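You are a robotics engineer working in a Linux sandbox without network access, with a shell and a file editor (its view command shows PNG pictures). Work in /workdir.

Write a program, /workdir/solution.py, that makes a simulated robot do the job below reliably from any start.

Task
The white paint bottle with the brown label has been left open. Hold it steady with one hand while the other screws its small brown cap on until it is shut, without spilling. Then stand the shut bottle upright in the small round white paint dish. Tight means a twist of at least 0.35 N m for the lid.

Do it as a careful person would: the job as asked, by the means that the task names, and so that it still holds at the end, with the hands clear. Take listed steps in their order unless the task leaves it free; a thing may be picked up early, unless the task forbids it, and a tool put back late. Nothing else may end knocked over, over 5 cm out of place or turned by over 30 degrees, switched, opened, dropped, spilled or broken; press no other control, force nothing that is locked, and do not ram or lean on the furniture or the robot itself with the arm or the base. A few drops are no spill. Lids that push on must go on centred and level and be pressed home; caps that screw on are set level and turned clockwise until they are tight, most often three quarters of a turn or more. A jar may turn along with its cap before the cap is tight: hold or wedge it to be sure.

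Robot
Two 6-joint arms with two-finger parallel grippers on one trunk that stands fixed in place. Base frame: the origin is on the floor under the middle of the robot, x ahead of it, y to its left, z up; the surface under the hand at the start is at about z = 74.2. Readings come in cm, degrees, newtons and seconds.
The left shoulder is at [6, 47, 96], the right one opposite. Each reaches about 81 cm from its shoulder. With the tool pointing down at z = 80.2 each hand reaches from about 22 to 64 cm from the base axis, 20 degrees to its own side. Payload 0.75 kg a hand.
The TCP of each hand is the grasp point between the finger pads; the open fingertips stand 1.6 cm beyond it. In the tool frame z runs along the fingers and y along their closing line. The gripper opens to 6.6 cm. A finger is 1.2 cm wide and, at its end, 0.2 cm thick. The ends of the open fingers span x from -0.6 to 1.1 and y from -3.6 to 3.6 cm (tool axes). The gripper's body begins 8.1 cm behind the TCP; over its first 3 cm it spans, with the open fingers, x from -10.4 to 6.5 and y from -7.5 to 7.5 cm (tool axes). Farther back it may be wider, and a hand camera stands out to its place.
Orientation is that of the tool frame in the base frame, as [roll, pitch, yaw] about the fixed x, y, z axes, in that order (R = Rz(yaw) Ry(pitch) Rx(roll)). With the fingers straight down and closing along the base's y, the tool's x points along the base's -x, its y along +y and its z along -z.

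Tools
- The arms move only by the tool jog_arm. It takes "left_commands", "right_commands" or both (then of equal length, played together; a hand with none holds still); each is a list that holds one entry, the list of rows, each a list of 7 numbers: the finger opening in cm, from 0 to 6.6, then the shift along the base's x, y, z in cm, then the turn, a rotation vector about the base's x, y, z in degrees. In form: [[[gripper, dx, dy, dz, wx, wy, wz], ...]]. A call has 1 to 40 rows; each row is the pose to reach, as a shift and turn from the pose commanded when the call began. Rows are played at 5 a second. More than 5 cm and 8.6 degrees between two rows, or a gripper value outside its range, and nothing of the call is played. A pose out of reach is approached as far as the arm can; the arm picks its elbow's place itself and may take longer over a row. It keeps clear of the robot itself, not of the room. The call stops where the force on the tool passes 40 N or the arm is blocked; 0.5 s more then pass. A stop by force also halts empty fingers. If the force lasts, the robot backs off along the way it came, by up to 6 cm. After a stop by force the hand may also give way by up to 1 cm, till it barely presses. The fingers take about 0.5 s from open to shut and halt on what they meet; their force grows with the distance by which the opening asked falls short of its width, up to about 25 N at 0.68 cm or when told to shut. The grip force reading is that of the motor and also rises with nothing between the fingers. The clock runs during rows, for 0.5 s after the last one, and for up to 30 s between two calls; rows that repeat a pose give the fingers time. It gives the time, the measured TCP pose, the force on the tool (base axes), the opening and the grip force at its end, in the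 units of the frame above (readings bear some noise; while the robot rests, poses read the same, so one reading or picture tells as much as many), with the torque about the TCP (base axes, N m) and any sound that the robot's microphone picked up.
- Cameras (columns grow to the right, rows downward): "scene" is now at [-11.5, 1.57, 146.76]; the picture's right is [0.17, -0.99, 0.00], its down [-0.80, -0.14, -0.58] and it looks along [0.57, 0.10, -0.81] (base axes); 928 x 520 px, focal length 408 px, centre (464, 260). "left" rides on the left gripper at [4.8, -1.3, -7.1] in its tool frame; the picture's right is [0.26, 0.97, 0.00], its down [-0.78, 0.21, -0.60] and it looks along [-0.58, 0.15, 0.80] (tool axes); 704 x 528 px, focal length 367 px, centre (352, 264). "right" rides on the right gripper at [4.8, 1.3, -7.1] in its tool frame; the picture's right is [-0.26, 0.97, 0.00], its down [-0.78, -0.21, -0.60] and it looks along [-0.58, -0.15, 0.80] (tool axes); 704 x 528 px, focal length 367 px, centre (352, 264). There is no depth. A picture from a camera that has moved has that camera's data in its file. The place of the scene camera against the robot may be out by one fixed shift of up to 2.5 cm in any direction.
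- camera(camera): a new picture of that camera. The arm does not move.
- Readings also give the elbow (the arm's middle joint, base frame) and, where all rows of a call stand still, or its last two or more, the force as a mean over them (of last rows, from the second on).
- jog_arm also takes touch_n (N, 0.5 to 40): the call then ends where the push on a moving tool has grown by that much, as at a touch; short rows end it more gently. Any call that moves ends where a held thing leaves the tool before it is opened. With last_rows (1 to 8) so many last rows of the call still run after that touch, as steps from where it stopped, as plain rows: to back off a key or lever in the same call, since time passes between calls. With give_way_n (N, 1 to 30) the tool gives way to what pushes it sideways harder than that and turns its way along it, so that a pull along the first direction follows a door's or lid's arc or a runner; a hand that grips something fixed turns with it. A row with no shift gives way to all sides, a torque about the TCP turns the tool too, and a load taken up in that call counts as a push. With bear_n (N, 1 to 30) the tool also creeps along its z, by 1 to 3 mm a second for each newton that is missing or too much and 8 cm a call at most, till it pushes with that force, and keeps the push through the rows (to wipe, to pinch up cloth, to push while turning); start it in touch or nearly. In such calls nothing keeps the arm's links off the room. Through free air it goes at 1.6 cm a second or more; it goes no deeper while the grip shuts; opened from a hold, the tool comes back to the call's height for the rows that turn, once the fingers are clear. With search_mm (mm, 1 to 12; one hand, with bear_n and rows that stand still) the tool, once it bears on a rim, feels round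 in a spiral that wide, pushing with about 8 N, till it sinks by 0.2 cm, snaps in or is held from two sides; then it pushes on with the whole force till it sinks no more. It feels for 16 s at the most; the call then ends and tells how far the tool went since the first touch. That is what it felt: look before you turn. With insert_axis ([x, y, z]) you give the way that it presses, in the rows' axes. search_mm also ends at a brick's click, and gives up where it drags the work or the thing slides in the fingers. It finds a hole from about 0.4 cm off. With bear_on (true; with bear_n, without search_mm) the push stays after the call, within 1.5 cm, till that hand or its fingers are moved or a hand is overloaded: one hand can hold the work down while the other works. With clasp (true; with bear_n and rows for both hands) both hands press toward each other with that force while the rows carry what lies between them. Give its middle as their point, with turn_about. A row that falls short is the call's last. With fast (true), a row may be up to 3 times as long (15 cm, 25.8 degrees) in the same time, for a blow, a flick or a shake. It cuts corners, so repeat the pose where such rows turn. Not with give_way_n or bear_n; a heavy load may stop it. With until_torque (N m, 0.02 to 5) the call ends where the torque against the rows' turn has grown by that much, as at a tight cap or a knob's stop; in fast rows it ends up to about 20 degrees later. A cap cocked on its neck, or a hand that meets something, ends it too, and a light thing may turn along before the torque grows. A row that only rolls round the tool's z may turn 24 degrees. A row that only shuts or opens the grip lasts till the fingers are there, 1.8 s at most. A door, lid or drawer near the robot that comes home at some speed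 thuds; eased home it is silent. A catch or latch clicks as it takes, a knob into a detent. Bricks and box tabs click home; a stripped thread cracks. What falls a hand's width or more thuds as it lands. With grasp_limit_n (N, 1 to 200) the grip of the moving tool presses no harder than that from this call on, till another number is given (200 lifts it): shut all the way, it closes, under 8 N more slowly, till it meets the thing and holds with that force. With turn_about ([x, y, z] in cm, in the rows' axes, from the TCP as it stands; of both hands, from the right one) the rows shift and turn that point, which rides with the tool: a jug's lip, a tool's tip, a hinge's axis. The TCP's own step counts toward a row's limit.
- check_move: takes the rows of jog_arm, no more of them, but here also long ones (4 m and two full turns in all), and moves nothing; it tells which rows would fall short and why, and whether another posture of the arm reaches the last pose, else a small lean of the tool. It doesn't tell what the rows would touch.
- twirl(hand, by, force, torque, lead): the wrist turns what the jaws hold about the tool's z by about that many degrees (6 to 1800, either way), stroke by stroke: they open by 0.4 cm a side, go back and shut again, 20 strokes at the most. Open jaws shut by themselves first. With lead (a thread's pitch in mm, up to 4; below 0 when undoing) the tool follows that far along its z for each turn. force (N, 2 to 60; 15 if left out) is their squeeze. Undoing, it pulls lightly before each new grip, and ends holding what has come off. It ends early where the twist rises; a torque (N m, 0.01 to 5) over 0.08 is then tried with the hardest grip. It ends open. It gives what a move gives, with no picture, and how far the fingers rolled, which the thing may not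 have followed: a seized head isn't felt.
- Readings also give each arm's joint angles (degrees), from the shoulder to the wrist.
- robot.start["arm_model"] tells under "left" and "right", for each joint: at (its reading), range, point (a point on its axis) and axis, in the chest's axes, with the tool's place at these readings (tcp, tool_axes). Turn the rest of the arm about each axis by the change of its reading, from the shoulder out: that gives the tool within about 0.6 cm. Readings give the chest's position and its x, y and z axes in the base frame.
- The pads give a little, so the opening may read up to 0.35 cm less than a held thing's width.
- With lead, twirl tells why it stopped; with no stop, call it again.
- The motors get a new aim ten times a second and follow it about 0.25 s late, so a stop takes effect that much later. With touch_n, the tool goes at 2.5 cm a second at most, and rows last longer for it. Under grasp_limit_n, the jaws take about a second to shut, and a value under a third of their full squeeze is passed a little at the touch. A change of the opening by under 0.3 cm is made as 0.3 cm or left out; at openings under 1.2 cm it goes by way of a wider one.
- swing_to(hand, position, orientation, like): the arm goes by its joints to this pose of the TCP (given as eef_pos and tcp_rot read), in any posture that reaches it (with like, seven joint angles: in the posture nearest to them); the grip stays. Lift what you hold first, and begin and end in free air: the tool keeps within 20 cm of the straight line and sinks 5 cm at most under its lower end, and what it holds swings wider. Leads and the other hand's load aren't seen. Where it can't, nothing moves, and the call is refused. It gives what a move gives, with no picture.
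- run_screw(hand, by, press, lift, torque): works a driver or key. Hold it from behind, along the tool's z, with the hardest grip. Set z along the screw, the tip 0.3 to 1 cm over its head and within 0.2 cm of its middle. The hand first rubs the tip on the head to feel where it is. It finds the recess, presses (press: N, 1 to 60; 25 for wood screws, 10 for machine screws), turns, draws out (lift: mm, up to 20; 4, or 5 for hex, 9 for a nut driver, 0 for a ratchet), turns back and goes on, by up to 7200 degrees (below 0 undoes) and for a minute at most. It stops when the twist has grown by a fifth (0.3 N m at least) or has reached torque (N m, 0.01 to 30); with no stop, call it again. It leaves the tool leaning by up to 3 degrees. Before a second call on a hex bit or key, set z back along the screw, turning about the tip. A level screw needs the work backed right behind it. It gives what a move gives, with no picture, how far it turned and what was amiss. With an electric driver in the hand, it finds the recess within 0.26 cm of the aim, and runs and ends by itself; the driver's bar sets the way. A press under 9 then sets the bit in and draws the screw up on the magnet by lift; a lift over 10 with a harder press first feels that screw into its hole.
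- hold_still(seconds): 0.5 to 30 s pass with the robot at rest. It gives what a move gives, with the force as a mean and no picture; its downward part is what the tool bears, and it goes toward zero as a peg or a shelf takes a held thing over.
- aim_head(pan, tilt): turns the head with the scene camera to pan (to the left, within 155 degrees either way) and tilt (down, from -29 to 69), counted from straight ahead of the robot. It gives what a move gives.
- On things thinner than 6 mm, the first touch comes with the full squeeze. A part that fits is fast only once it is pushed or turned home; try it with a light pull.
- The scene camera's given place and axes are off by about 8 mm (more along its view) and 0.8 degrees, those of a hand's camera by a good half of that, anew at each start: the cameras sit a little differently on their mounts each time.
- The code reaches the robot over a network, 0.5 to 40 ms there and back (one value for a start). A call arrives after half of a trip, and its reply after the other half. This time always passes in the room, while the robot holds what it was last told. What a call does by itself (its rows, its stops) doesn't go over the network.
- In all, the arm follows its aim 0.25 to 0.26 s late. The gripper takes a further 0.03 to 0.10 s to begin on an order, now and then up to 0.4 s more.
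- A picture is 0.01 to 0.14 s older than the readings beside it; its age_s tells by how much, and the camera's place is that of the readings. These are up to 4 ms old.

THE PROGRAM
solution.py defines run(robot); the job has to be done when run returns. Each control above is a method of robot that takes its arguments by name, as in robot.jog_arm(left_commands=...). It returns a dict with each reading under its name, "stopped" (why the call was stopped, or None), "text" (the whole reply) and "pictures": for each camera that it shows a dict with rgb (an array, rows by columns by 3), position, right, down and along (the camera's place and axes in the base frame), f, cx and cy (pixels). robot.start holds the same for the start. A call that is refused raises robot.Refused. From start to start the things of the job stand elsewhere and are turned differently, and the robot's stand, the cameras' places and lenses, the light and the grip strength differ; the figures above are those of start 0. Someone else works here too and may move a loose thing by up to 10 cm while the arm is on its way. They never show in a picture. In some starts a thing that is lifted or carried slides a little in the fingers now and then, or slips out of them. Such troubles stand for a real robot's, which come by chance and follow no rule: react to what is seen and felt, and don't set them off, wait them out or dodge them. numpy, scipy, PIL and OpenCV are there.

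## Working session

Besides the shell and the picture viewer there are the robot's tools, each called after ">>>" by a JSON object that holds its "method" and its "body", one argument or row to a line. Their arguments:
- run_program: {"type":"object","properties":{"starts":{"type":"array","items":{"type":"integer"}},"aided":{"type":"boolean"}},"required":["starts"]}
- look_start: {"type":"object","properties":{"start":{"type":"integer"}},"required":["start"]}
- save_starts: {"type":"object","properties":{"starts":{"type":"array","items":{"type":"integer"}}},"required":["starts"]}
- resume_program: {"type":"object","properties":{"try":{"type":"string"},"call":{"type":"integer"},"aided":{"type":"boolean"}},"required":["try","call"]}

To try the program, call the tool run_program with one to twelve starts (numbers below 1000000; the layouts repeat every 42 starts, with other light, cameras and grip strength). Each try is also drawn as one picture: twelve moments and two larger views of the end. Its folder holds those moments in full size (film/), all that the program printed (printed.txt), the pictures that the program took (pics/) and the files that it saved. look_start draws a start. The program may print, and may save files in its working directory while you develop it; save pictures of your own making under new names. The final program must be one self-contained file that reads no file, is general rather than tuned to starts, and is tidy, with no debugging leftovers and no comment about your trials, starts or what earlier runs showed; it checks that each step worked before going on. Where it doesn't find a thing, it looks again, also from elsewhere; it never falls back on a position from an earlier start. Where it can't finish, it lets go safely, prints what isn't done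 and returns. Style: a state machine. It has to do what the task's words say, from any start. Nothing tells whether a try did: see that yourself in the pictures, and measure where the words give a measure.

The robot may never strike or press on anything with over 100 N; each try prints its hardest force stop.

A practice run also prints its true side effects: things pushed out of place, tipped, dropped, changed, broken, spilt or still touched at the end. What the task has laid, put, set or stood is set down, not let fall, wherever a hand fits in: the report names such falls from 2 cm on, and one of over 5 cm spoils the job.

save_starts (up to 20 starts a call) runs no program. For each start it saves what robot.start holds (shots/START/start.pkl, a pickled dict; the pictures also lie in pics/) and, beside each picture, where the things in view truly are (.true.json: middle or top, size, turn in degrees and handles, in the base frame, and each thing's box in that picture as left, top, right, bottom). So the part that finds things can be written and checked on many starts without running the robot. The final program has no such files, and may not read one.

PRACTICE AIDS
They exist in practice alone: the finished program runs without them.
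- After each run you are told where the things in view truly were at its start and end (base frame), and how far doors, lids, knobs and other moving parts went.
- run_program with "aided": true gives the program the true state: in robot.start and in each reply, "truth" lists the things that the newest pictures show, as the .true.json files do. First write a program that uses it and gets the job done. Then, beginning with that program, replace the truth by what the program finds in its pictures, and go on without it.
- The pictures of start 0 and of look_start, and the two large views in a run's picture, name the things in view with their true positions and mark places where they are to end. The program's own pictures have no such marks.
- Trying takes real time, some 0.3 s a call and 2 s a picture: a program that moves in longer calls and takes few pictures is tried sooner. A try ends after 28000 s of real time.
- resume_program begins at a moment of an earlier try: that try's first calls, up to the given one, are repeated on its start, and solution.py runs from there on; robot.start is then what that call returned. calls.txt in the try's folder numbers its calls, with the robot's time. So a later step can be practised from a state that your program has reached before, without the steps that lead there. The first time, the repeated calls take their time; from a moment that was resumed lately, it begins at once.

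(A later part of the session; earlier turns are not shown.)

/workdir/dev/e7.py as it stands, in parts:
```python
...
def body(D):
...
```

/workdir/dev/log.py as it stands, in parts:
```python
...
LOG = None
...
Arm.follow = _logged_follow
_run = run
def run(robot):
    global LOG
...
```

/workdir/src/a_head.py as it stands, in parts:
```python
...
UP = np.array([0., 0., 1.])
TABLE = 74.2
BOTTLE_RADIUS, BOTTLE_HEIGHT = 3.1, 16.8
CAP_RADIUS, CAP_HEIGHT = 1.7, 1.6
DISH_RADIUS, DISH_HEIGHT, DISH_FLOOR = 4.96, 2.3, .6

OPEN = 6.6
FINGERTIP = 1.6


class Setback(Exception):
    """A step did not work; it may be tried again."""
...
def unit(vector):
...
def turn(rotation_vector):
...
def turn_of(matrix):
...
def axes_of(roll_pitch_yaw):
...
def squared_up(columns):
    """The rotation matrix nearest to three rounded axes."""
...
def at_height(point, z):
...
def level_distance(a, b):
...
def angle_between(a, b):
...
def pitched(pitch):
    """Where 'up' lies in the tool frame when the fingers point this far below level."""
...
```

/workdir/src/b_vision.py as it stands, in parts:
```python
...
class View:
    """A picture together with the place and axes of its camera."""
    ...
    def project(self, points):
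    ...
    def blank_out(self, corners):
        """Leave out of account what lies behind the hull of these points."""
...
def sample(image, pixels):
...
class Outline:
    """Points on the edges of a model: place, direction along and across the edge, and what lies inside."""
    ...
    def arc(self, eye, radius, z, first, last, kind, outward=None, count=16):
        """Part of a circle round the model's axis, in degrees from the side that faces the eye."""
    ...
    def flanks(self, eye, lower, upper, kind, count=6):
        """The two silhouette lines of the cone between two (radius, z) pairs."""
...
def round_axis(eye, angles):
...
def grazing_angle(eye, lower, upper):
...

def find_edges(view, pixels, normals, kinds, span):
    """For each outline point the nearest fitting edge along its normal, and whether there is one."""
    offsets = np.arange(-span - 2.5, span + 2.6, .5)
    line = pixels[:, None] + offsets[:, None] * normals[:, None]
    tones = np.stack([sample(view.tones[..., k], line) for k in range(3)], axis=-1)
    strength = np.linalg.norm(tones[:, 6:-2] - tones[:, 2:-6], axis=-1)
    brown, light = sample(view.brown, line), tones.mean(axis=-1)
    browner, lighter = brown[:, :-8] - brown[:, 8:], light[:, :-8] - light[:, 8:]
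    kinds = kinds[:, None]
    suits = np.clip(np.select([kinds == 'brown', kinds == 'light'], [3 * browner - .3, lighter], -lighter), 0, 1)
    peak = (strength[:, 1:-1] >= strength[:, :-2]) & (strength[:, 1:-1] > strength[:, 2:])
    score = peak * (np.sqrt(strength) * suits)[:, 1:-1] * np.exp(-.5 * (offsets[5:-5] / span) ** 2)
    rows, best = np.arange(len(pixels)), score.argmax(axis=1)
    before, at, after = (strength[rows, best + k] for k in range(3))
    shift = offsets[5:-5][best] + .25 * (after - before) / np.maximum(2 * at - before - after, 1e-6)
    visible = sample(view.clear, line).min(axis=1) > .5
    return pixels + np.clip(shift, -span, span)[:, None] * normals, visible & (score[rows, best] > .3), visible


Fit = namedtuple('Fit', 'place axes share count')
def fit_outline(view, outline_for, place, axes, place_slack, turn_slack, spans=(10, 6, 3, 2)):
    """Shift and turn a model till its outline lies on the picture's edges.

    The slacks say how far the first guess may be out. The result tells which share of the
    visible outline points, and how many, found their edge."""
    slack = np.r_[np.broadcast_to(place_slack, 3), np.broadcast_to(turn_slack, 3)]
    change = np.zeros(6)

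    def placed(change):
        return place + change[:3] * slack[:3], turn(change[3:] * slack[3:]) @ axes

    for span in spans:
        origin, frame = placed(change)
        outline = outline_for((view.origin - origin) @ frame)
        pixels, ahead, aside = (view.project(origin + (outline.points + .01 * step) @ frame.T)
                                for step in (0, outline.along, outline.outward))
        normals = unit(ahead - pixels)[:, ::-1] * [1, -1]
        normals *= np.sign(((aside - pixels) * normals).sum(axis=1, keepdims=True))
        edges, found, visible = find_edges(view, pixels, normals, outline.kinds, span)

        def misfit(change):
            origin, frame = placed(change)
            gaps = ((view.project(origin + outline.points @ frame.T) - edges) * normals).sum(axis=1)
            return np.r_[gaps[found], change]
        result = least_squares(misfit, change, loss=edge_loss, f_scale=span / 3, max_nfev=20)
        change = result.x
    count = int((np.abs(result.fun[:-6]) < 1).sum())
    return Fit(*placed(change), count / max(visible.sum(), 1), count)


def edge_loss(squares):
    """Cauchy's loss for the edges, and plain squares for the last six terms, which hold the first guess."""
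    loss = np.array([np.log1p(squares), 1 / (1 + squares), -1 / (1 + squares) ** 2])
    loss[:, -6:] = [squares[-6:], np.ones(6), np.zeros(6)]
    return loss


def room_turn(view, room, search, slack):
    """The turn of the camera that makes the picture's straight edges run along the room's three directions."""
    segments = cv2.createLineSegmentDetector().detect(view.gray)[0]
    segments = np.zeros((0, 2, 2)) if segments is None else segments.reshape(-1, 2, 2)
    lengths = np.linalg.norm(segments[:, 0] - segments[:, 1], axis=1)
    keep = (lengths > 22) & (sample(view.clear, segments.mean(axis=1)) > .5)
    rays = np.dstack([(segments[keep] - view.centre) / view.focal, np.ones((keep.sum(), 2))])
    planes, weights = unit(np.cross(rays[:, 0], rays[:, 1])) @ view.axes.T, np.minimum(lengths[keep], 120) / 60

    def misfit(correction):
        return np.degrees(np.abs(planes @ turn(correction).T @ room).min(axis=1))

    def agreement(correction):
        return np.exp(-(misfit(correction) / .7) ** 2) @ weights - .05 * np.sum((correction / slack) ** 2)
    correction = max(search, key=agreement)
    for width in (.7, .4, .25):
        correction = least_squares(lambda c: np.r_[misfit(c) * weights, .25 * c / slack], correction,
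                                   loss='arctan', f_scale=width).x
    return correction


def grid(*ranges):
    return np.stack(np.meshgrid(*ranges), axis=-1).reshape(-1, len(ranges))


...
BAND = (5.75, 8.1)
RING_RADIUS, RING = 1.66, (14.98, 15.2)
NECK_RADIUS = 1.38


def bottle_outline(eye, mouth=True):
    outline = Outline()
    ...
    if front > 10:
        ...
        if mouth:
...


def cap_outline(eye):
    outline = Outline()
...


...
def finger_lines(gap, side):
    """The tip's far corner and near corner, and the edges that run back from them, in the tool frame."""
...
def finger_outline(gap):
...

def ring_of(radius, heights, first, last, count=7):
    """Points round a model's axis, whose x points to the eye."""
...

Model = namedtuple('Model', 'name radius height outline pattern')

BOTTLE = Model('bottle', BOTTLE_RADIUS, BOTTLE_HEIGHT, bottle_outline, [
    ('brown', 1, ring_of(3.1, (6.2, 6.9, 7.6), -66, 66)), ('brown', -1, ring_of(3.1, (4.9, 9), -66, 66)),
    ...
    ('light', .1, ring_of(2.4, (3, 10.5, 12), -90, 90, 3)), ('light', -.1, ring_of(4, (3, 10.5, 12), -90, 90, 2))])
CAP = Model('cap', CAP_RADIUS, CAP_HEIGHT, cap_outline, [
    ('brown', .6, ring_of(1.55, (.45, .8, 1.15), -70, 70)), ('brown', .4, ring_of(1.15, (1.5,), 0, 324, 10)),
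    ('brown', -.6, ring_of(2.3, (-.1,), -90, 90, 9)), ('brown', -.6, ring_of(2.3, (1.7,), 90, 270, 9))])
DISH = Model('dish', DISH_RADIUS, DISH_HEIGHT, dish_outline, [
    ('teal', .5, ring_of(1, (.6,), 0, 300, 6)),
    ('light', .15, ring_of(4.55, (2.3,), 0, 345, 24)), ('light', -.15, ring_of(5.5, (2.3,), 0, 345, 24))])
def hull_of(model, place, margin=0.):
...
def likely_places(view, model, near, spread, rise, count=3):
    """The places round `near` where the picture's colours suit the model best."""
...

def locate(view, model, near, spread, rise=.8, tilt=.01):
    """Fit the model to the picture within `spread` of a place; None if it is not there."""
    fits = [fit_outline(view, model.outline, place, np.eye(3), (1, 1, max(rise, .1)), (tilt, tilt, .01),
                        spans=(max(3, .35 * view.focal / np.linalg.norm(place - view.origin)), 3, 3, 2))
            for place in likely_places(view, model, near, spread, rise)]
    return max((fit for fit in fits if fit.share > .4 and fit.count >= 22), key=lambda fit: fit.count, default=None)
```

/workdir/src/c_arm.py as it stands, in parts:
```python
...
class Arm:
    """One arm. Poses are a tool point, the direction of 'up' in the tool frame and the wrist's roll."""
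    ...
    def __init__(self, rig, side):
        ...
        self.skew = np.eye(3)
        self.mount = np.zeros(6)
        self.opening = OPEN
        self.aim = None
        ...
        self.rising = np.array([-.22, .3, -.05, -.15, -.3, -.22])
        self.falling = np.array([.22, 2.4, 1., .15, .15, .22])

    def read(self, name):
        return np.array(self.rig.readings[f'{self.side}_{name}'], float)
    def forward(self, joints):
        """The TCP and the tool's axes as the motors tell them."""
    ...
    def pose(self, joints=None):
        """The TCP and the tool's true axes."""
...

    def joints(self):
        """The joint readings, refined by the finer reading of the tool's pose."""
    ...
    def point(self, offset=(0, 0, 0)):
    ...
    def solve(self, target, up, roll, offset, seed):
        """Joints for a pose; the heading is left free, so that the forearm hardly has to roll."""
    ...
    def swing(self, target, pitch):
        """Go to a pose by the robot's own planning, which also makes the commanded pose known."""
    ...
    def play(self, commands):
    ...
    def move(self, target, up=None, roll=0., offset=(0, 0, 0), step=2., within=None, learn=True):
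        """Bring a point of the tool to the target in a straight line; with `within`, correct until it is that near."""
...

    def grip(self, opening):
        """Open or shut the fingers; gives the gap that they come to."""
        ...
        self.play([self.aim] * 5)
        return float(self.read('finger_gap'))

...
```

View /workdir/view/a0.png

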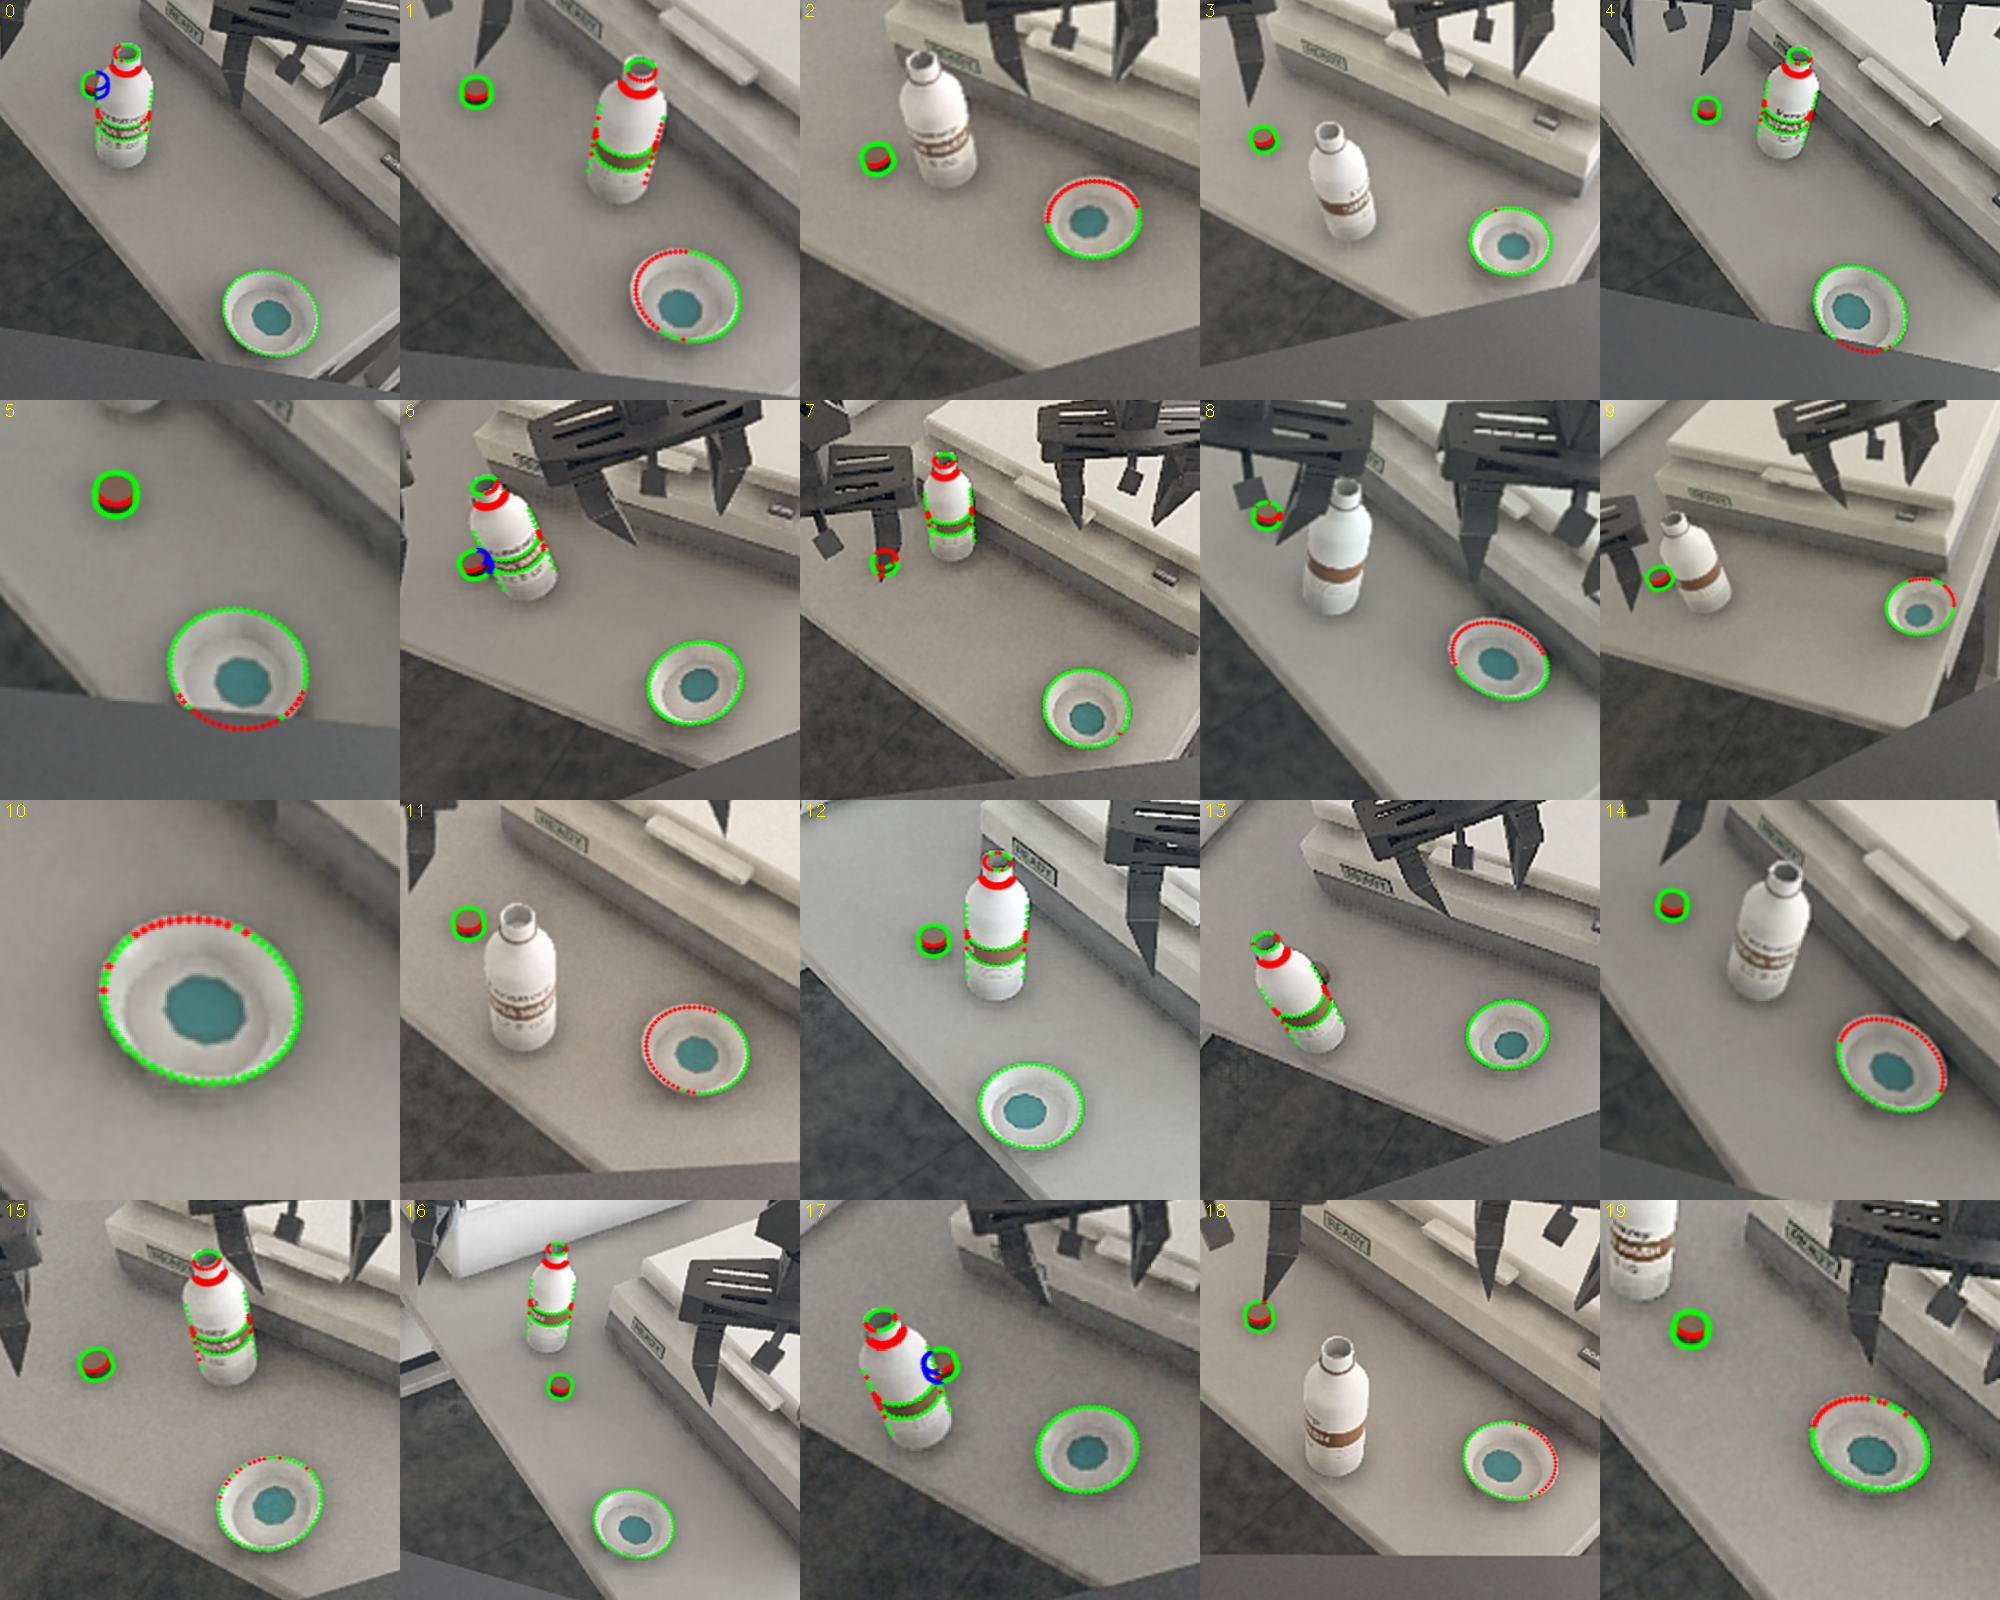

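```bash
cd /workdir; python3 - <<'E'
s=open('src/b_vision.py').read()
a=s.index("def room_turn"); b=s.index("def grid(")
s=s[:a]+'''def edge_planes(view):
    """For each straight edge in the picture, the normal of its plane through the camera, and a weight."""
    segments = cv2.createLineSegmentDetector().detect(view.gray)[0]
    segments = np.zeros((0, 2, 2)) if segments is None else segments.reshape(-1, 2, 2)
    lengths = np.linalg.norm(segments[:, 0] - segments[:, 1], axis=1)
    keep = (lengths > 22) & (sample(view.clear, segments.mean(axis=1)) > .5)
    rays = np.dstack([(segments[keep] - view.centre) / view.focal, np.ones((keep.sum(), 2))])
    return unit(np.cross(rays[:, 0], rays[:, 1])) @ view.axes.T, np.minimum(lengths[keep], 120) / 60


def room_turn(view, room, guesses, slack):
    """The turn of the camera that makes the picture's straight edges run along the room's three directions."""
    planes, weights = edge_planes(view)

    def misfit(correction):
        return np.degrees(np.abs(planes @ turn(correction).T @ room).min(axis=1))

    def agreement(correction):
        return np.exp(-(misfit(correction) / .7) ** 2) @ weights - .1 * np.sum((correction / slack) ** 2)
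    correction = max(guesses, key=agreement)
    for width in (.7, .4, .25):
        correction = least_squares(lambda c: np.r_[misfit(c) * weights, .25 * c / slack], correction,
                                   loss=edge_loss(3), f_scale=width).x
    return correction


'''+s[b:]
s=s.replace('''loss=edge_loss, f_scale''','''loss=edge_loss(6), f_scale''')
a=s.index("def edge_loss"); b=s.index("def edge_planes")
s=s[:a]+'''def edge_loss(priors):
    """Cauchy's loss for edges, and plain squares for the last terms, which hold on to the first guess."""
    def loss(squares):
        terms = np.array([np.log1p(squares), 1 / (1 + squares), -1 / (1 + squares) ** 2])
        terms[:, -priors:] = [squares[-priors:], np.ones(priors), np.zeros(priors)]
        return terms
    return loss


'''+s[b:]
a=s.index("def bottle_outline"); b=s.index("def cap_outline")
s=s[:a]+'''def bottle_outline(eye):
    outline = Outline()
    front = max(grazing_angle(eye, (BOTTLE_RADIUS, 0), (BOTTLE_RADIUS, 1)) - 12, 1)
    outline.arc(eye, BOTTLE_RADIUS, BAND[0], -front, front, 'brown', -UP)
    outline.arc(eye, BOTTLE_RADIUS, BAND[1], -front, front, 'brown', UP)
    outline.flanks(eye, (BOTTLE_RADIUS, BAND[0] + .3), (BOTTLE_RADIUS, BAND[1] - .3), 'brown')
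    outline.flanks(eye, (BOTTLE_RADIUS, 1), (BOTTLE_RADIUS, BAND[0] - .5), 'light', 5)
    outline.flanks(eye, (BOTTLE_RADIUS, BAND[1] + .5), (BOTTLE_RADIUS, 11.3), 'light', 5)
    if np.linalg.norm(eye - RING[1] * UP) < 30:
        if eye[2] > RING[1]:
            outline.arc(eye, RING_RADIUS, RING[0], -70, 70, 'brown', -UP)
        else:
            outline.arc(eye, RING_RADIUS, RING[1], -70, 70, 'brown', UP)
    return outline


def neck_outline(eye):
    outline = Outline()
    outline.arc(eye, RING_RADIUS, RING[0], -80, 80, 'brown', count=24)
    outline.arc(eye, NECK_RADIUS, RING[1], -70, 70, 'brown', -round_axis(eye, np.linspace(-70, 70, 16)))
    outline.arc(eye, MOUTH_RADIUS, BOTTLE_HEIGHT, -172, 172, 'dark', count=24)
    return outline


'''+s[b:]
s=s.replace("NECK_RADIUS = 1.38","NECK_RADIUS, MOUTH_RADIUS = 1.38, 1.3")
a=s.index("BOTTLE = Model"); b=s.index("CAP = Model")
s=s[:a]+'''NECK = Model('neck', BOTTLE_RADIUS, BOTTLE_HEIGHT, neck_outline, [
    ('brown', 1, ring_of(1.56, (15.15,), -80, 80, 13)),
    ('brown', -.5, ring_of(1.38, (15.8,), -60, 60)), ('brown', -.5, ring_of(2.1, (14.3,), -70, 70))])
BOTTLE = Model('bottle', BOTTLE_RADIUS, BOTTLE_HEIGHT, bottle_outline, [
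    ('brown', 1, ring_of(3.1, (6.2, 6.9, 7.6), -66, 66)), ('brown', -1, ring_of(3.1, (4.9, 9), -66, 66)),
    ('brown', -.5, ring_of(3.9, (6.5, 7.5), -90, 90, 2)), ('brown', .3, ring_of(1.6, (15.1,), -75, 75, 11)),
    ('light', .1, ring_of(2.4, (3, 10.5, 12), -90, 90, 3)), ('light', -.1, ring_of(4, (3, 10.5, 12), -90, 90, 2))])
'''+s[b:]
a=s.index("def locate(")
s=s[:a]+'''def locate(view, model, near, spread, rise=.8, tilt=.01):
    """Fit the model to the picture within `spread` of a place and `rise` of its height; None if it is not there."""
    fits = []
    for place in likely_places(view, model, near, spread, rise):
        distance = np.linalg.norm(place + model.height / 2 * UP - view.origin)
        fits.append(fit_outline(view, model.outline, place, np.eye(3), max(1, distance / 25), (tilt, tilt, .01),
                                spans=(max(3, .35 * view.focal / distance), 3, 3, 2)))
    return max((fit for fit in fits if fit.share > .4 and fit.count >= 20), key=lambda fit: fit.count, default=None)

'''
open('src/b_vision.py','w').write(s)
s=open('src/c_arm.py').read()
s=s.replace("        self.mount = np.zeros(6)\n","")
s=s.replace('''    def grip(self, opening):''','''    def travel(self, target, pitch):
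        """Go to a pose by way of a height at which the hand passes over everything on the table."""
        here = self.point()
        if here[2] < SAFE_HEIGHT - 2:
            self.move(at_height(here, SAFE_HEIGHT))
        self.move(at_height(target, max(target[2], SAFE_HEIGHT)), pitched(pitch), step=3)
        if target[2] < SAFE_HEIGHT:
            self.move(target, pitched(pitch))

    def stand_off(self, point, distance, pitch):
        """Where the TCP is when the fingers point at something from this distance."""
        ahead = unit((point - self.shoulder) * [1, 1, 0])
        return point - distance * (np.cos(np.radians(pitch)) * ahead - np.sin(np.radians(pitch)) * UP)

    def reaches(self, point, pitch, stretch=58.5):
        return np.linalg.norm(self.stand_off(point, WRIST_TO_TCP, pitch) - self.shoulder, axis=-1) < stretch

    def steepest_pitch(self, points, steepest, flattest):
        """The steepest pitch of the fingers in this range at which the TCP gets to all the points."""
        for stretch in (58.5, 59.8):
            for pitch in range(steepest, flattest - 1, -1):
                if self.reaches(np.array(points), pitch, stretch).all():
                    return pitch
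        raise Setback(f'the {self.side} arm does not reach {np.round(points[0])}')

    def grip(self, opening):''')
open('src/c_arm.py','w').write(s)
s=open('src/a_head.py').read()
s=s.replace("OPEN = 6.6\nFINGERTIP = 1.6\n","OPEN = 6.6\nWRIST_TO_TCP = 20.\nSAFE_HEIGHT = TABLE + 26\nPLATFORM_FRONT = 18.\n")
open('src/a_head.py','w').write(s)
E
cat > src/d_rig.py <<'E'

def camera_axes(picture):
    return squared_up([picture['right'], picture['down'], picture['along']])


class HandCamera:
    """Finds its own place on the hand from the fingers, and the hand's true lean from the room's edges."""

    def __init__(self, arm):
        self.arm = arm
        picture, axes = arm.rig.readings['pictures'][arm.side], axes_of(arm.read('tcp_rot'))
        self.given = axes.T @ (picture['position'] - arm.read('eef_pos')), axes.T @ camera_axes(picture)
        self.offset, self.axes = self.given
        self.open_finger_pictures = [picture['rgb']]
        self.levelled = False

    def calibrate(self, picture):
        """Fit the fingers' edges in the mean of all pictures so far, where the backgrounds blur away."""
        self.open_finger_pictures.append(picture['rgb'])
        mean = np.mean(self.open_finger_pictures, axis=0).astype(np.uint8)
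        view, outline = View({**picture, 'rgb': mean}, *self.given), finger_outline(OPEN)
        shifts = grid(*[np.arange(-1.6, 1.61, .1)] * 3)
        pixels, normals = project_outline(view, outline, np.zeros(3), np.eye(3))
        pixels, light = view.project(shifts[:, None] + outline.points), cv2.GaussianBlur(view.light, (0, 0), 2)
        contrast = np.clip(sample(light, pixels + 3 * normals) - sample(light, pixels - 3 * normals), -.3, 1.5)
        fit = fit_outline(view, lambda eye: outline, shifts[contrast.mean(axis=1).argmax()], np.eye(3), 1, .25, (6, 3, 2))
        if fit.share > .55:
            self.offset, self.axes = fit.axes.T @ (self.given[0] - fit.place), fit.axes.T @ self.given[1]

    def look(self, level=False):
        """A new view; with `level`, one that is wide enough to measure the hand's lean in."""
        arm = self.arm
        picture = arm.rig.call('camera', camera=arm.side)['pictures'][arm.side]
        gap = arm.read('finger_gap')
        if gap > OPEN - .1 and len(self.open_finger_pictures) < 7:
            self.calibrate(picture)
        tcp, axes = arm.pose()
        view = View(picture, tcp + axes @ self.offset, axes @ self.axes)
        for side in (-1, 1):
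            view.blank_out(tcp + finger_hull(gap, side) @ axes.T)
        if level:
            reach, slack = (2, 1.) if self.levelled else (7, 4.)
            guesses = grid(*[np.arange(-reach, reach + 1.)] * 3)
            axes = turn(room_turn(view, arm.rig.room, guesses, slack)) @ axes
            arm.set_true_axes(axes)
            view.origin, view.axes, self.levelled = tcp + axes @ self.offset, axes @ self.axes, True
        return view


class Rig:
    """The robot with its latest readings, its arms and its head camera."""

    def __init__(self, robot):
        self.robot, self.readings = robot, dict(robot.start)
        self.left, self.right = Arm(self, 'left'), Arm(self, 'right')
        self.room = None
        self.scene_shift = np.zeros(3)

    def call(self, name, **arguments):
        try:
            reply = getattr(self.robot, name)(**arguments)
        except self.robot.Refused as refusal:
            raise Setback(f'{name} was refused: {refusal}') from refusal
        self.readings.update(reply)
        return reply

    def scene_view(self):
        picture = self.call('camera', camera='scene')['pictures']['scene']
        view = View(picture, picture['position'] + self.scene_shift, camera_axes(picture))
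        if self.room is None:
            correction = room_turn(view, np.eye(3), grid([0], [0], np.arange(-45., 45)), np.array([1, 1, 100]))
            self.room = turn([0, 0, -turn_of(turn(correction))[2]])
        view.axes = turn(room_turn(view, self.room, [np.zeros(3)], 1.)) @ view.axes
        return view


class TableMap:
    """How far each point lies from the table's edges and from the furniture on it."""

    def __init__(self, view, things):
        self.xs, self.ys = np.arange(PLATFORM_FRONT, 90, .5), np.arange(-50, 50, .5)
        self.points = grid(self.xs, self.ys, [TABLE])
        pixels = view.project(self.points)
        light = sample(view.light, pixels)
        beside_things = np.vstack([place + ring_of(model.radius + 2, (0,), 0, 330, 12) for model, place in things])
        top = light > .8 * np.median(sample(view.light, view.project(beside_things)))
        for model, place in things:
            view.blank_out(hull_of(model, place, .8))
        top |= (sample(view.clear, pixels) < .5) & (light > 0)
        top = np.pad(top.reshape(len(self.ys), len(self.xs)), 1).astype(np.uint8)
        self.room = .5 * cv2.distanceTransform(top, cv2.DIST_L2, 5)[1:-1, 1:-1]

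    def room_at(self, points):
        return sample(self.room, (points[..., :2] - [self.xs[0], self.ys[0]]) / .5)

E
python3 - <<'E'
s=open('/workdir/src/b_vision.py').read()
old=s[s.index("        pixels, ahead, aside = "):s.index("        edges, found, visible")]
s=s.replace(old,"        pixels, normals = project_outline(view, outline, origin, frame)\n")
s=s.replace("def find_edges(",'''def project_outline(view, outline, origin, axes):
    """The outline's pixels and its outward normals in the picture."""
    pixels, ahead, aside = (view.project(origin + (outline.points + .01 * step) @ axes.T)
                            for step in (0, outline.along, outline.outward))
    normals = unit(ahead - pixels)[:, ::-1] * [1, -1]
    return pixels, normals * np.sign(((aside - pixels) * normals).sum(axis=1, keepdims=True))


def find_edges(''')
s=s.replace("def ring_of(",'''def finger_hull(gap, side):
    far, far_edge, near, near_edge = finger_lines(gap, side)
    inward = np.array([0, -.05 * side, .05])
    return np.array([far + inward, near + inward + [.1, -.2 * side, 0], far + 6 * far_edge + inward,
                     near + 5 * near_edge + [.15, 0, 0], [2.8, side * gap / 2, -4.5], [2.8, side * (gap / 2 + 2.5), -4.5]])


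def ring_of(''')
open('/workdir/src/b_vision.py','w').write(s)
s=open('/workdir/src/c_arm.py').read()
s=s.replace('''    def joints(self):''','''    def set_true_axes(self, true_axes):
        joints = self.joints()
        roll = turn(self.roll_axis * joints[5])
        self.skew = roll @ self.forward(joints)[1].T @ true_axes @ roll.T

    def joints(self):''')
s=s.replace("        self.falling = np.array([.22, 2.4, 1., .15, .15, .22])\n","        self.falling = np.array([.22, 2.4, 1., .15, .15, .22])\n        self.camera = HandCamera(self)\n")
open('/workdir/src/c_arm.py','w').write(s)
E
cat > src/e_job.py <<'E'

# ---------------------------------------------------------------- the job

HOLD_PITCH, HOLD_HEIGHT = 6, 9.8      # the left hand's grip round the bottle
CAP_PITCH = 58                        # the left hand's grip on the cap
SEATED = 15.8                         # height of the cap's lower edge when it sits on the neck, loose
TIGHT = .46                           # N m beyond the wrist's own friction
MAX_SETBACKS = 8


class Job:
    """The state machine: each state does one step, checks it and names the next."""

    def __init__(self, robot):
        self.rig = Rig(robot)
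        self.left, self.right = self.rig.left, self.rig.right
        self.bottle = self.cap = self.dish = self.table = None
        self.cap_is_on = self.cap_is_tight = self.stands_in_dish = False
        self.put_back = {}            # for each full hand, the pose at which it took its load

    def run(self):
        state, setbacks = self.survey, 0
        while state is not None:
            try:
                state = state()
            except Setback as setback:
                print(f'{state.__name__}: {setback}')
                setbacks += 1
                self.let_go()
                state = self.survey if setbacks < MAX_SETBACKS else None
        if not self.cap_is_tight:
            print('Not done: the cap is not screwed tight.')
        if not self.stands_in_dish:
            print('Not done: the bottle does not stand in the dish.')

    # States

    def survey(self):
        """Get the arms out of the way, find the three things and map the free table."""
        self.park(self.right)
        self.park(self.left)
        self.rig.call('aim_head', pan=0, tilt=52)
        view = self.rig.scene_view()
        self.dish = self.find(DISH, view)
        exact = self.look_at(self.right, DISH, self.dish).place
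        self.park(self.right)
        view = self.rig.scene_view()
        seen = locate(view, DISH, self.dish, 3, 0)
        if seen is not None and level_distance(on_table(view, seen.place), exact) < 7:
            shift = (exact - on_table(view, seen.place)) * [1, 1, 0]
            self.rig.scene_shift, view.origin = self.rig.scene_shift + shift, view.origin + shift
        self.dish, self.bottle = at_height(exact, TABLE), self.find(BOTTLE, view)
        self.cap_is_on = locate(view, CAP, self.bottle + SEATED * UP, 2, 0) is not None
        things = [(DISH, self.dish), (BOTTLE, self.bottle)]
        if not self.cap_is_on:
            view.blank_out(hull_of(BOTTLE, self.bottle))
            self.cap = self.find(CAP, view)
            things.append((CAP, self.cap))
        self.table = TableMap(view, things)
        return self.stand_in_dish if self.cap_is_tight else self.bring_bottle

    def bring_bottle(self):
        """Move the bottle to a spot where both hands can work on it."""
        spot = self.work_spot()
        if level_distance(spot, self.bottle) > 1:
            if self.left.reaches(self.bottle + HOLD_HEIGHT * UP, HOLD_PITCH, 57):
                arm, planned = self.left, self.bottle
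                self.take_bottle()
            else:
                arm, planned = self.right, self.bottle
                self.take_from_above(NECK, self.bottle, BOTTLE_HEIGHT, spot)
            if level_distance(planned, self.bottle) > 3:
                spot = self.work_spot()
            self.carry(arm, spot - self.bottle, self.lift_for(spot))
            self.set_down(arm, 0)
            self.bottle = spot
            if arm is self.right:
                self.park(arm)
        return self.hold_bottle if self.cap_is_on else self.fetch_cap

    def fetch_cap(self):
        left = self.left
        self.cap = self.look_at(left, CAP, self.cap).place
        above_neck = self.bottle + (BOTTLE_HEIGHT + 5) * UP
        pitch = left.steepest_pitch([self.cap + 1.6 * UP, above_neck], CAP_PITCH, 44)
        for distance, spread in ((9, 12), (2.5, 3)):
            if self.blocks_cap(self.bottle):
                raise Setback('the bottle stands too near the cap')
            left.move(left.stand_off(self.cap + .6 * UP, distance + 1.5, pitch), pitched(pitch), within=.4)
            self.cap = self.see(left, CAP, self.cap, spread, level=distance > 5).place
        left.move(self.cap + .45 * UP, pitched(pitch), offset=FINGER_CORNER, step=.6, within=.12)
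        self.take(left, 2 * CAP_RADIUS)
        return self.set_cap

    def set_cap(self):
        """Line the cap up with the neck in two views at right angles, and lower it on."""
        left, right = self.left, self.right
        tcp, axes = left.pose()
        grip = Fit(axes.T @ (self.cap - tcp), axes.T, 0, 0)
        neck = self.bottle + BOTTLE_HEIGHT * UP
        left.move(at_height(self.cap, neck[2] + 4), offset=grip.place, step=1.5)
        right.travel(right.stand_off(neck + 3 * UP, 15, 0), 55)
        self.see(right, BOTTLE, self.bottle, 2.5, level=True)
        left.move(neck + 2.5 * UP, offset=grip.place, step=1.5, within=.3)
        left.camera.look(level=True)
        for attempt in range(5):
            gap = 2.5 if attempt == 0 else 1.
            for _ in range(7):
                grip, error = self.cap_against_neck(grip)
                if gap < .6 and level_distance(error, [0, 0]) < .05 and angle_between(left.pose()[1] @ grip.axes[:, 2], UP) < 2:
                    break
                gap = max(gap / 2.2, .5)
                left.move(left.point(grip.place) - error + gap * UP, grip.axes[:, 2], offset=grip.place, step=.5, within=.04)
            left.move(left.point(grip.place) - error - 1.25 * UP, grip.axes[:, 2], offset=grip.place, step=.3, learn=False)
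            grip, error = self.cap_against_neck(grip)
            if error[2] < -.55:
                break
            left.move(left.point(grip.place) + 1.2 * UP, offset=grip.place, step=.4)
        else:
            raise Setback('the cap does not go on the neck')
        self.release(left)
        self.cap_is_on = self.sits_on_neck(right)
        if not self.cap_is_on:
            raise Setback('the cap did not stay on the neck')
        self.park(right)
        return self.hold_bottle

    def hold_bottle(self):
        self.take_bottle()
        if not self.right.reaches(self.bottle + (BOTTLE_HEIGHT + 3) * UP, 90, 59.8):
            raise Setback('the bottle is out of the right hand\'s reach')
        return self.screw_cap

    def screw_cap(self):
        """Turn the cap clockwise, stroke by stroke, until the wrist feels it tight."""
        right = self.right
        self.take_from_above(CAP, self.bottle + SEATED * UP, CAP_HEIGHT)
        del self.put_back[right]
        twists = []
        for _ in range(7):
            for _ in range(7):
                right.roll_by(20)
                twists.append(abs(right.read('torque')[2]))
                print('twist', twists[-1], self.left.read('torque'))
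                self.cap_is_tight = twists[-1] - min(min(twists), .15) > TIGHT
                if self.cap_is_tight:
                    break
            right.grip(4.4)
            right.roll_by(-right.joints()[5])
            if self.cap_is_tight:
                right.grip(OPEN)
                right.move(right.point() + 4 * UP)
                self.release(self.left)
                return self.stand_in_dish
            self.shut_on(right, 2 * CAP_RADIUS)
        raise Setback('the cap does not come tight')

    def stand_in_dish(self):
        """The right hand carries the bottle by its cap while the left hand's camera watches."""
        left, right = self.left, self.right
        watch = self.look_at(left, DISH, self.dish, 34)
        self.dish = watch.place
        self.take_from_above(CAP, self.bottle + SEATED * UP, CAP_HEIGHT, self.dish)
        lift = DISH_HEIGHT + .9
        self.carry(right, (self.dish - self.bottle) * [1, 1, 0], lift)
        for _ in range(4):
            view = left.camera.look()
            bottle, dish = locate(view, BOTTLE, self.dish + lift * UP, 2.5), locate(view, DISH, self.dish, 12)
            if bottle is None or dish is None:
                raise Setback('the bottle is not seen over the dish')
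            self.dish, error = dish.place, (dish.place - bottle.place) * [1, 1, 0]
            if np.linalg.norm(error) < .25:
                break
            right.move(right.point() + error, self.put_back[right][1], step=.7, within=.15)
        self.set_down(right, DISH_FLOOR)
        self.park(right)
        return self.check

    def check(self):
        view = self.left.camera.look()
        bottle, dish = locate(view, BOTTLE, self.dish + DISH_FLOOR * UP, 3, tilt=3), locate(view, DISH, self.dish, 3)
        self.stands_in_dish = (bottle is not None and dish is not None and level_distance(bottle.place, dish.place) < 1.3
                               and angle_between(bottle.axes[:, 2], UP) < 5)
        if not self.stands_in_dish:
            raise Setback('the bottle does not stand upright in the dish')
        self.park(self.left)
        return None

    # Looking

    def see(self, arm, model, near, spread, level=False):
        fit = locate(arm.camera.look(level), model, near, spread)
        if fit is None:
            raise Setback(f'the {arm.side} camera does not see the {model.name} where it was')
        return fit

    def look_at(self, arm, model, near, distance=30):
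        """Find a thing with a hand's camera from above all things, wherever it may have been moved meanwhile."""
        arm.travel(arm.stand_off(arm.stand_off(at_height(near, TABLE), model.radius + 3, 0), distance, 60), 60)
        return self.see(arm, model, near, 15, level=True)

    def find(self, model, scene):
        """The place of a thing on the table, from the head camera or else from the hands' cameras."""
        fit = locate(scene, model, np.array([48, 0, TABLE]), 36, 0)
        if fit is not None:
            return on_table(scene, fit.place)
        for arm, x, y in ((self.left, 55, 10), (self.left, 42, -5), (self.right, 42, -5), (self.right, 30, -20)):
            try:
                return at_height(self.look_at(arm, model, np.array([x, y, TABLE]), 36).place, TABLE)
            except Setback:
                continue
            finally:
                self.park(arm)
        raise Setback(f'the {model.name} is not found')

    def cap_against_neck(self, grip):
        """The held cap's pose in the left tool frame, and its offset from the bottle's mouth."""
        tcp, axes = self.left.pose()
        front, side = self.left.camera.look(), self.right.camera.look()
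        cap = locate(front, CAP, tcp + axes @ grip.place, 1, tilt=6)
        if cap is None:
            raise Setback('the cap is no longer in the fingers')
        front.blank_out(hull_of(CAP, cap.place))
        neck, bottle = locate(front, NECK, self.bottle, 2), locate(side, BOTTLE, self.bottle, 2.5)
        if neck is None or bottle is None:
            raise Setback('the bottle\'s neck is not seen under the cap')
        offset = cap.place - neck.place
        sideways = unit(np.cross(UP, bottle.place - side.origin))
        slack = .02 + .3 * np.abs(sideways + UP)
        beside = fit_outline(side, cap_outline, bottle.place + offset, cap.axes, slack, .01, (4, 3, 2))
        if beside.count >= 20:
            across = np.array([unit(np.cross(UP, neck.place - front.origin)), sideways, UP])
            offset = np.linalg.solve(across, [across[0] @ offset, sideways @ (beside.place - bottle.place), offset[2]])
        print('offset', cap.place - neck.place, offset, 'tilt', turn_of(cap.axes)[:2], cap.count, neck.count, beside.count)
        return Fit(axes.T @ (cap.place - tcp), axes.T @ cap.axes, 0, 0), offset - BOTTLE_HEIGHT * UP

    def sits_on_neck(self, arm):
        view = arm.camera.look()
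        bottle = locate(view, BOTTLE, self.bottle, 2.5)
        cap = bottle and locate(view, CAP, bottle.place + SEATED * UP, 1)
        return cap is not None and cap.place[2] - bottle.place[2] < SEATED + .5

    # Planning

    def blocks_cap(self, places):
        """Whether a bottle at these places is in the way of the left hand as it takes the cap."""
        ahead = unit((self.cap - self.left.shoulder) * [1, 1, 0])
        return (np.abs((places - self.cap) @ np.cross(UP, ahead)) < 12) & ((places - self.cap) @ ahead < 9.5)

    def lift_for(self, spots):
        """How high the bottle has to be carried on the straight way to each spot."""
        way = np.linspace(self.bottle, spots, 20)
        lift = np.full(way.shape[1:-1], 1.)
        for model, place in [(DISH, self.dish)] + ([] if self.cap_is_on else [(CAP, self.cap)]):
            margin = min(BOTTLE_RADIUS + model.radius + 1.5, level_distance(self.bottle, place) - .1)
            lift = np.maximum(lift, (level_distance(way, place).min(axis=0) < margin) * (model.height + 1))
        return lift

    def work_spot(self):
        """The nearest free spot where the left hand can cap and hold the bottle and the right one stands over it."""
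        spots = self.table.points[self.table.room_at(self.table.points) > 2]
        spots = np.vstack([self.bottle, spots[level_distance(spots, self.bottle) > 2.5]])
        from_left, from_right = (level_distance(spots, arm.shoulder) for arm in (self.left, self.right))
        ahead = unit((spots - self.left.shoulder) * [1, 1, 0])
        from_platform = spots[:, 0] - 11 * ahead[:, 0] - 7.5 * np.abs(ahead[:, 1]) - PLATFORM_FRONT
        room_on_way = self.table.room_at(np.linspace(self.bottle, spots, 20))
        margins = np.array([55.5 - from_right, 71.5 - from_left, from_left - 50, from_platform - .5,
                            level_distance(spots, self.dish) - BOTTLE_RADIUS - DISH_RADIUS - 1, room_on_way[-1] - 3.8])
        margins[-2:, 0] = np.maximum(margins[-2:, 0], .5)
        allowed = (margins > 0).all(axis=0) & (room_on_way.min(axis=0) >= min(2.5, room_on_way[0, 0] - .5))
        if not self.cap_is_on:
            allowed &= ~self.blocks_cap(spots)
        if not allowed.any():
            raise Setback('there is no free spot that both hands reach')
        cost = (np.clip(2.5 - margins, 0, None) ** 2).sum(axis=0) + 2 * self.lift_for(spots) + .05 * level_distance(spots, self.bottle)
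        cost[0] -= 6
        return spots[np.where(allowed, cost, np.inf).argmin()]

    # Handling

    def park(self, arm):
        place = np.array([28, .65 * arm.shoulder[1], SAFE_HEIGHT + 6])
        if arm.aim is None:
            arm.swing(place, 75)
        elif np.linalg.norm(arm.point() - place) > 3:
            arm.travel(place, 75)

    def shut_on(self, arm, width):
        if abs(arm.grip(0) - width + .25) > .45:
            raise Setback(f'the {arm.side} fingers missed their hold')

    def take(self, arm, width):
        tcp, axes = arm.pose()
        self.put_back[arm] = tcp, axes.T @ UP
        self.shut_on(arm, width)

    def take_bottle(self):
        """The left hand closes round the bottle's body."""
        left = self.left
        self.bottle = self.look_at(left, BOTTLE, self.bottle).place
        for back, height, pitch, spread in ((12, 15.5, 25, 12), (4.5, HOLD_HEIGHT + 1.5, HOLD_PITCH, 2.5)):
            left.move(left.stand_off(self.bottle + height * UP, back, 0), pitched(pitch), within=.3)
            self.bottle = self.see(left, BOTTLE, self.bottle, spread, level=True).place
        left.move(self.bottle + HOLD_HEIGHT * UP, pitched(HOLD_PITCH), offset=(0, 0, -.7), step=.7)
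        self.take(left, 2 * BOTTLE_RADIUS - .2)
        self.bottle = at_height(self.bottle, TABLE)

    def take_from_above(self, model, place, top, goal=None):
        """The right hand closes on the cap or the neck; with a goal, leaning as far as it must to reach that too."""
        right = self.right
        height = place[2] + top
        pitch = 90 if goal is None else right.steepest_pitch([at_height(goal, height + 4), at_height(place, height + 4)], 90, 55)
        if level_distance(right.point(), place) > 3:
            hover_pitch = right.steepest_pitch([at_height(place, SAFE_HEIGHT)], pitch, 50)
            right.travel(right.stand_off(at_height(place, SAFE_HEIGHT), 2, 0), hover_pitch)
            place = self.see(right, model, place, 3, level=True).place
        for clearance in (1., -1.15):
            right.move(place + (top + clearance) * UP, pitched(pitch), offset=FINGER_END, step=.7, within=.15 if clearance > 0 else .05)
            place = self.see(right, model, place, 2, level=clearance > 0).place
        if level_distance(right.point(FINGER_END), place) > .08:
            right.move(place + (top + clearance) * UP, pitched(pitch), offset=FINGER_END, step=.7, within=.05)
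        self.take(right, 2 * (CAP_RADIUS if model is CAP else NECK_RADIUS))
        self.bottle = at_height(place, TABLE)

    def carry(self, arm, shift, lift):
        start, up = self.put_back[arm]
        arm.move(start + lift * UP, up, step=.5, within=.15)
        arm.move(start + shift + lift * UP, up, step=1., within=.25)

    def set_down(self, arm, rise):
        """Lower the load till it stands, `rise` higher than where it was taken, and let it go."""
        start, up = self.put_back[arm]
        arm.move(at_height(arm.point(), start[2] + rise - .35), up, step=.4, learn=False)
        self.release(arm)

    def release(self, arm):
        arm.grip(OPEN)
        self.put_back.pop(arm, None)
        tcp, axes = arm.pose()
        arm.move(tcp - 5 * axes[:, 2] + 1.5 * UP, step=1.)

    def let_go(self):
        """Put whatever is held back where it was taken, and draw both hands away."""
        for arm in (self.right, self.left):
            try:
                if arm in self.put_back and arm.read('finger_gap') > 1:
                    start, up = self.put_back[arm]
                    arm.move(at_height(start, max(arm.point()[2], start[2])), up, step=1.)
                    self.set_down(arm, 0)
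                elif arm.aim is not None and (arm.opening < OPEN or arm.point()[2] < SAFE_HEIGHT - 3):
                    self.release(arm)
            except Setback as setback:
                print(f'letting go: {setback}')
        self.put_back.clear()


def on_table(view, place):
    """Where the line of sight to a place meets the table."""
    sight = place - view.origin
    return view.origin + sight * (TABLE - view.origin[2]) / sight[2]


def run(robot):
    Job(robot).run()
E
python3 - <<'E'
s=open('/workdir/src/c_arm.py').read()
s=s.replace('''    def grip(self, opening):''','''    def roll_by(self, angle):
        """Turn the wrist alone, clockwise as seen from the arm."""
        steps = np.linspace(0, angle, int(abs(angle) / 7) + 2)[1:, None]
        self.play(list(self.aim + steps * [0, 0, 0, 0, 0, self.roll_axis[2]]))

    def grip(self, opening):''')
open('/workdir/src/c_arm.py','w').write(s)
s=open('/workdir/src/a_head.py').read()
s=s.replace("WRIST_TO_TCP = 20.\n","WRIST_TO_TCP = 20.\nFINGER_END, FINGER_CORNER = np.array([0, 0, 1.15]), np.array([.96, 0, 1.15])    # in the tool frame\n")
open('/workdir/src/a_head.py','w').write(s)
s=open('/workdir/dev/log.py').read()
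s=s.replace("_run = run\n",'''_locate = locate
def _T():
    return {k: np.array(LOG.truth[n]['centre']) - [0, 0, h] for k, n, h in (('bottle', 'sepia wash bottle', 8.4), ('neck', 'sepia wash bottle', 8.4), ('cap', 'lid', .8), ('dish', 'paint dish', 1.15)) if n in LOG.truth}
_vinit = View.__init__
def _view_init(self, picture, origin, axes):
    _vinit(self, picture, origin, axes); self.index = len(LOG.log) - 1
View.__init__ = _view_init
def locate(view, model, near, spread, *a, **k):
    fit = _locate(view, model, near, spread, *a, **k)
    LOG.notes.append(('locate', view.index, model.name, view.origin.copy(), view.axes.copy(), np.array(near), spread, a, k, None if fit is None else tuple(fit), _T().get(model.name), np.packbits(view.clear > .5)))
    return fit
_look = HandCamera.look
def _logged_look(self, level=False):
    v = _look(self, level)
    LOG.notes.append(('look', v.index, self.arm.side, level, turn_of(self.arm.skew), self.offset - self.given[0], turn_of(self.axes @ self.given[1].T), self.arm.joints(), self.arm.pose()))
    return v
HandCamera.look = _logged_look
_tinit = TableMap.__init__
def _table_init(self, view, things):
    _tinit(self, view, things); LOG.notes.append(('table', view.index, self.room.astype('f2'), [(m.name, p) for m, p in things]))
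TableMap.__init__ = _table_init
def _wrap(name):
    f = getattr(Job, name)
    def g(self, *a, **k):
        LOG.notes.append(('state', len(LOG.log) - 1, name, self.rig.readings['clock']))
        r = f(self, *a, **k)
        if name == 'work_spot': LOG.notes.append(('spot', len(LOG.log) - 1, r, self.bottle, self.lift_for(r)))
        return r
    g.__name__ = name; setattr(Job, name, g)
for _n in ('survey', 'bring_bottle', 'fetch_cap', 'set_cap', 'hold_bottle', 'screw_cap', 'stand_in_dish', 'check', 'let_go', 'work_spot'): _wrap(_n)
_run = run
''')
open('/workdir/dev/log.py','w').write(s)
E
cat > tools/dev.sh <<'E'
#!/bin/bash
cd /workdir; cat src/[a-z]_*.py dev/log.py "$@" > solution.py; python3 -m py_compile solution.py
E
cat > tools/final.sh <<'E'
#!/bin/bash
cd /workdir; cat src/[a-z]_*.py > solution.py; python3 -m py_compile solution.py
E
chmod +x tools/*.sh; sed -i 's/^MAX_SETBACKS = 8/MAX_SETBACKS = 1/' src/e_job.py; tools/dev.sh; wc solution.py
```

```text
 1070  5899 51895 solution.py
```

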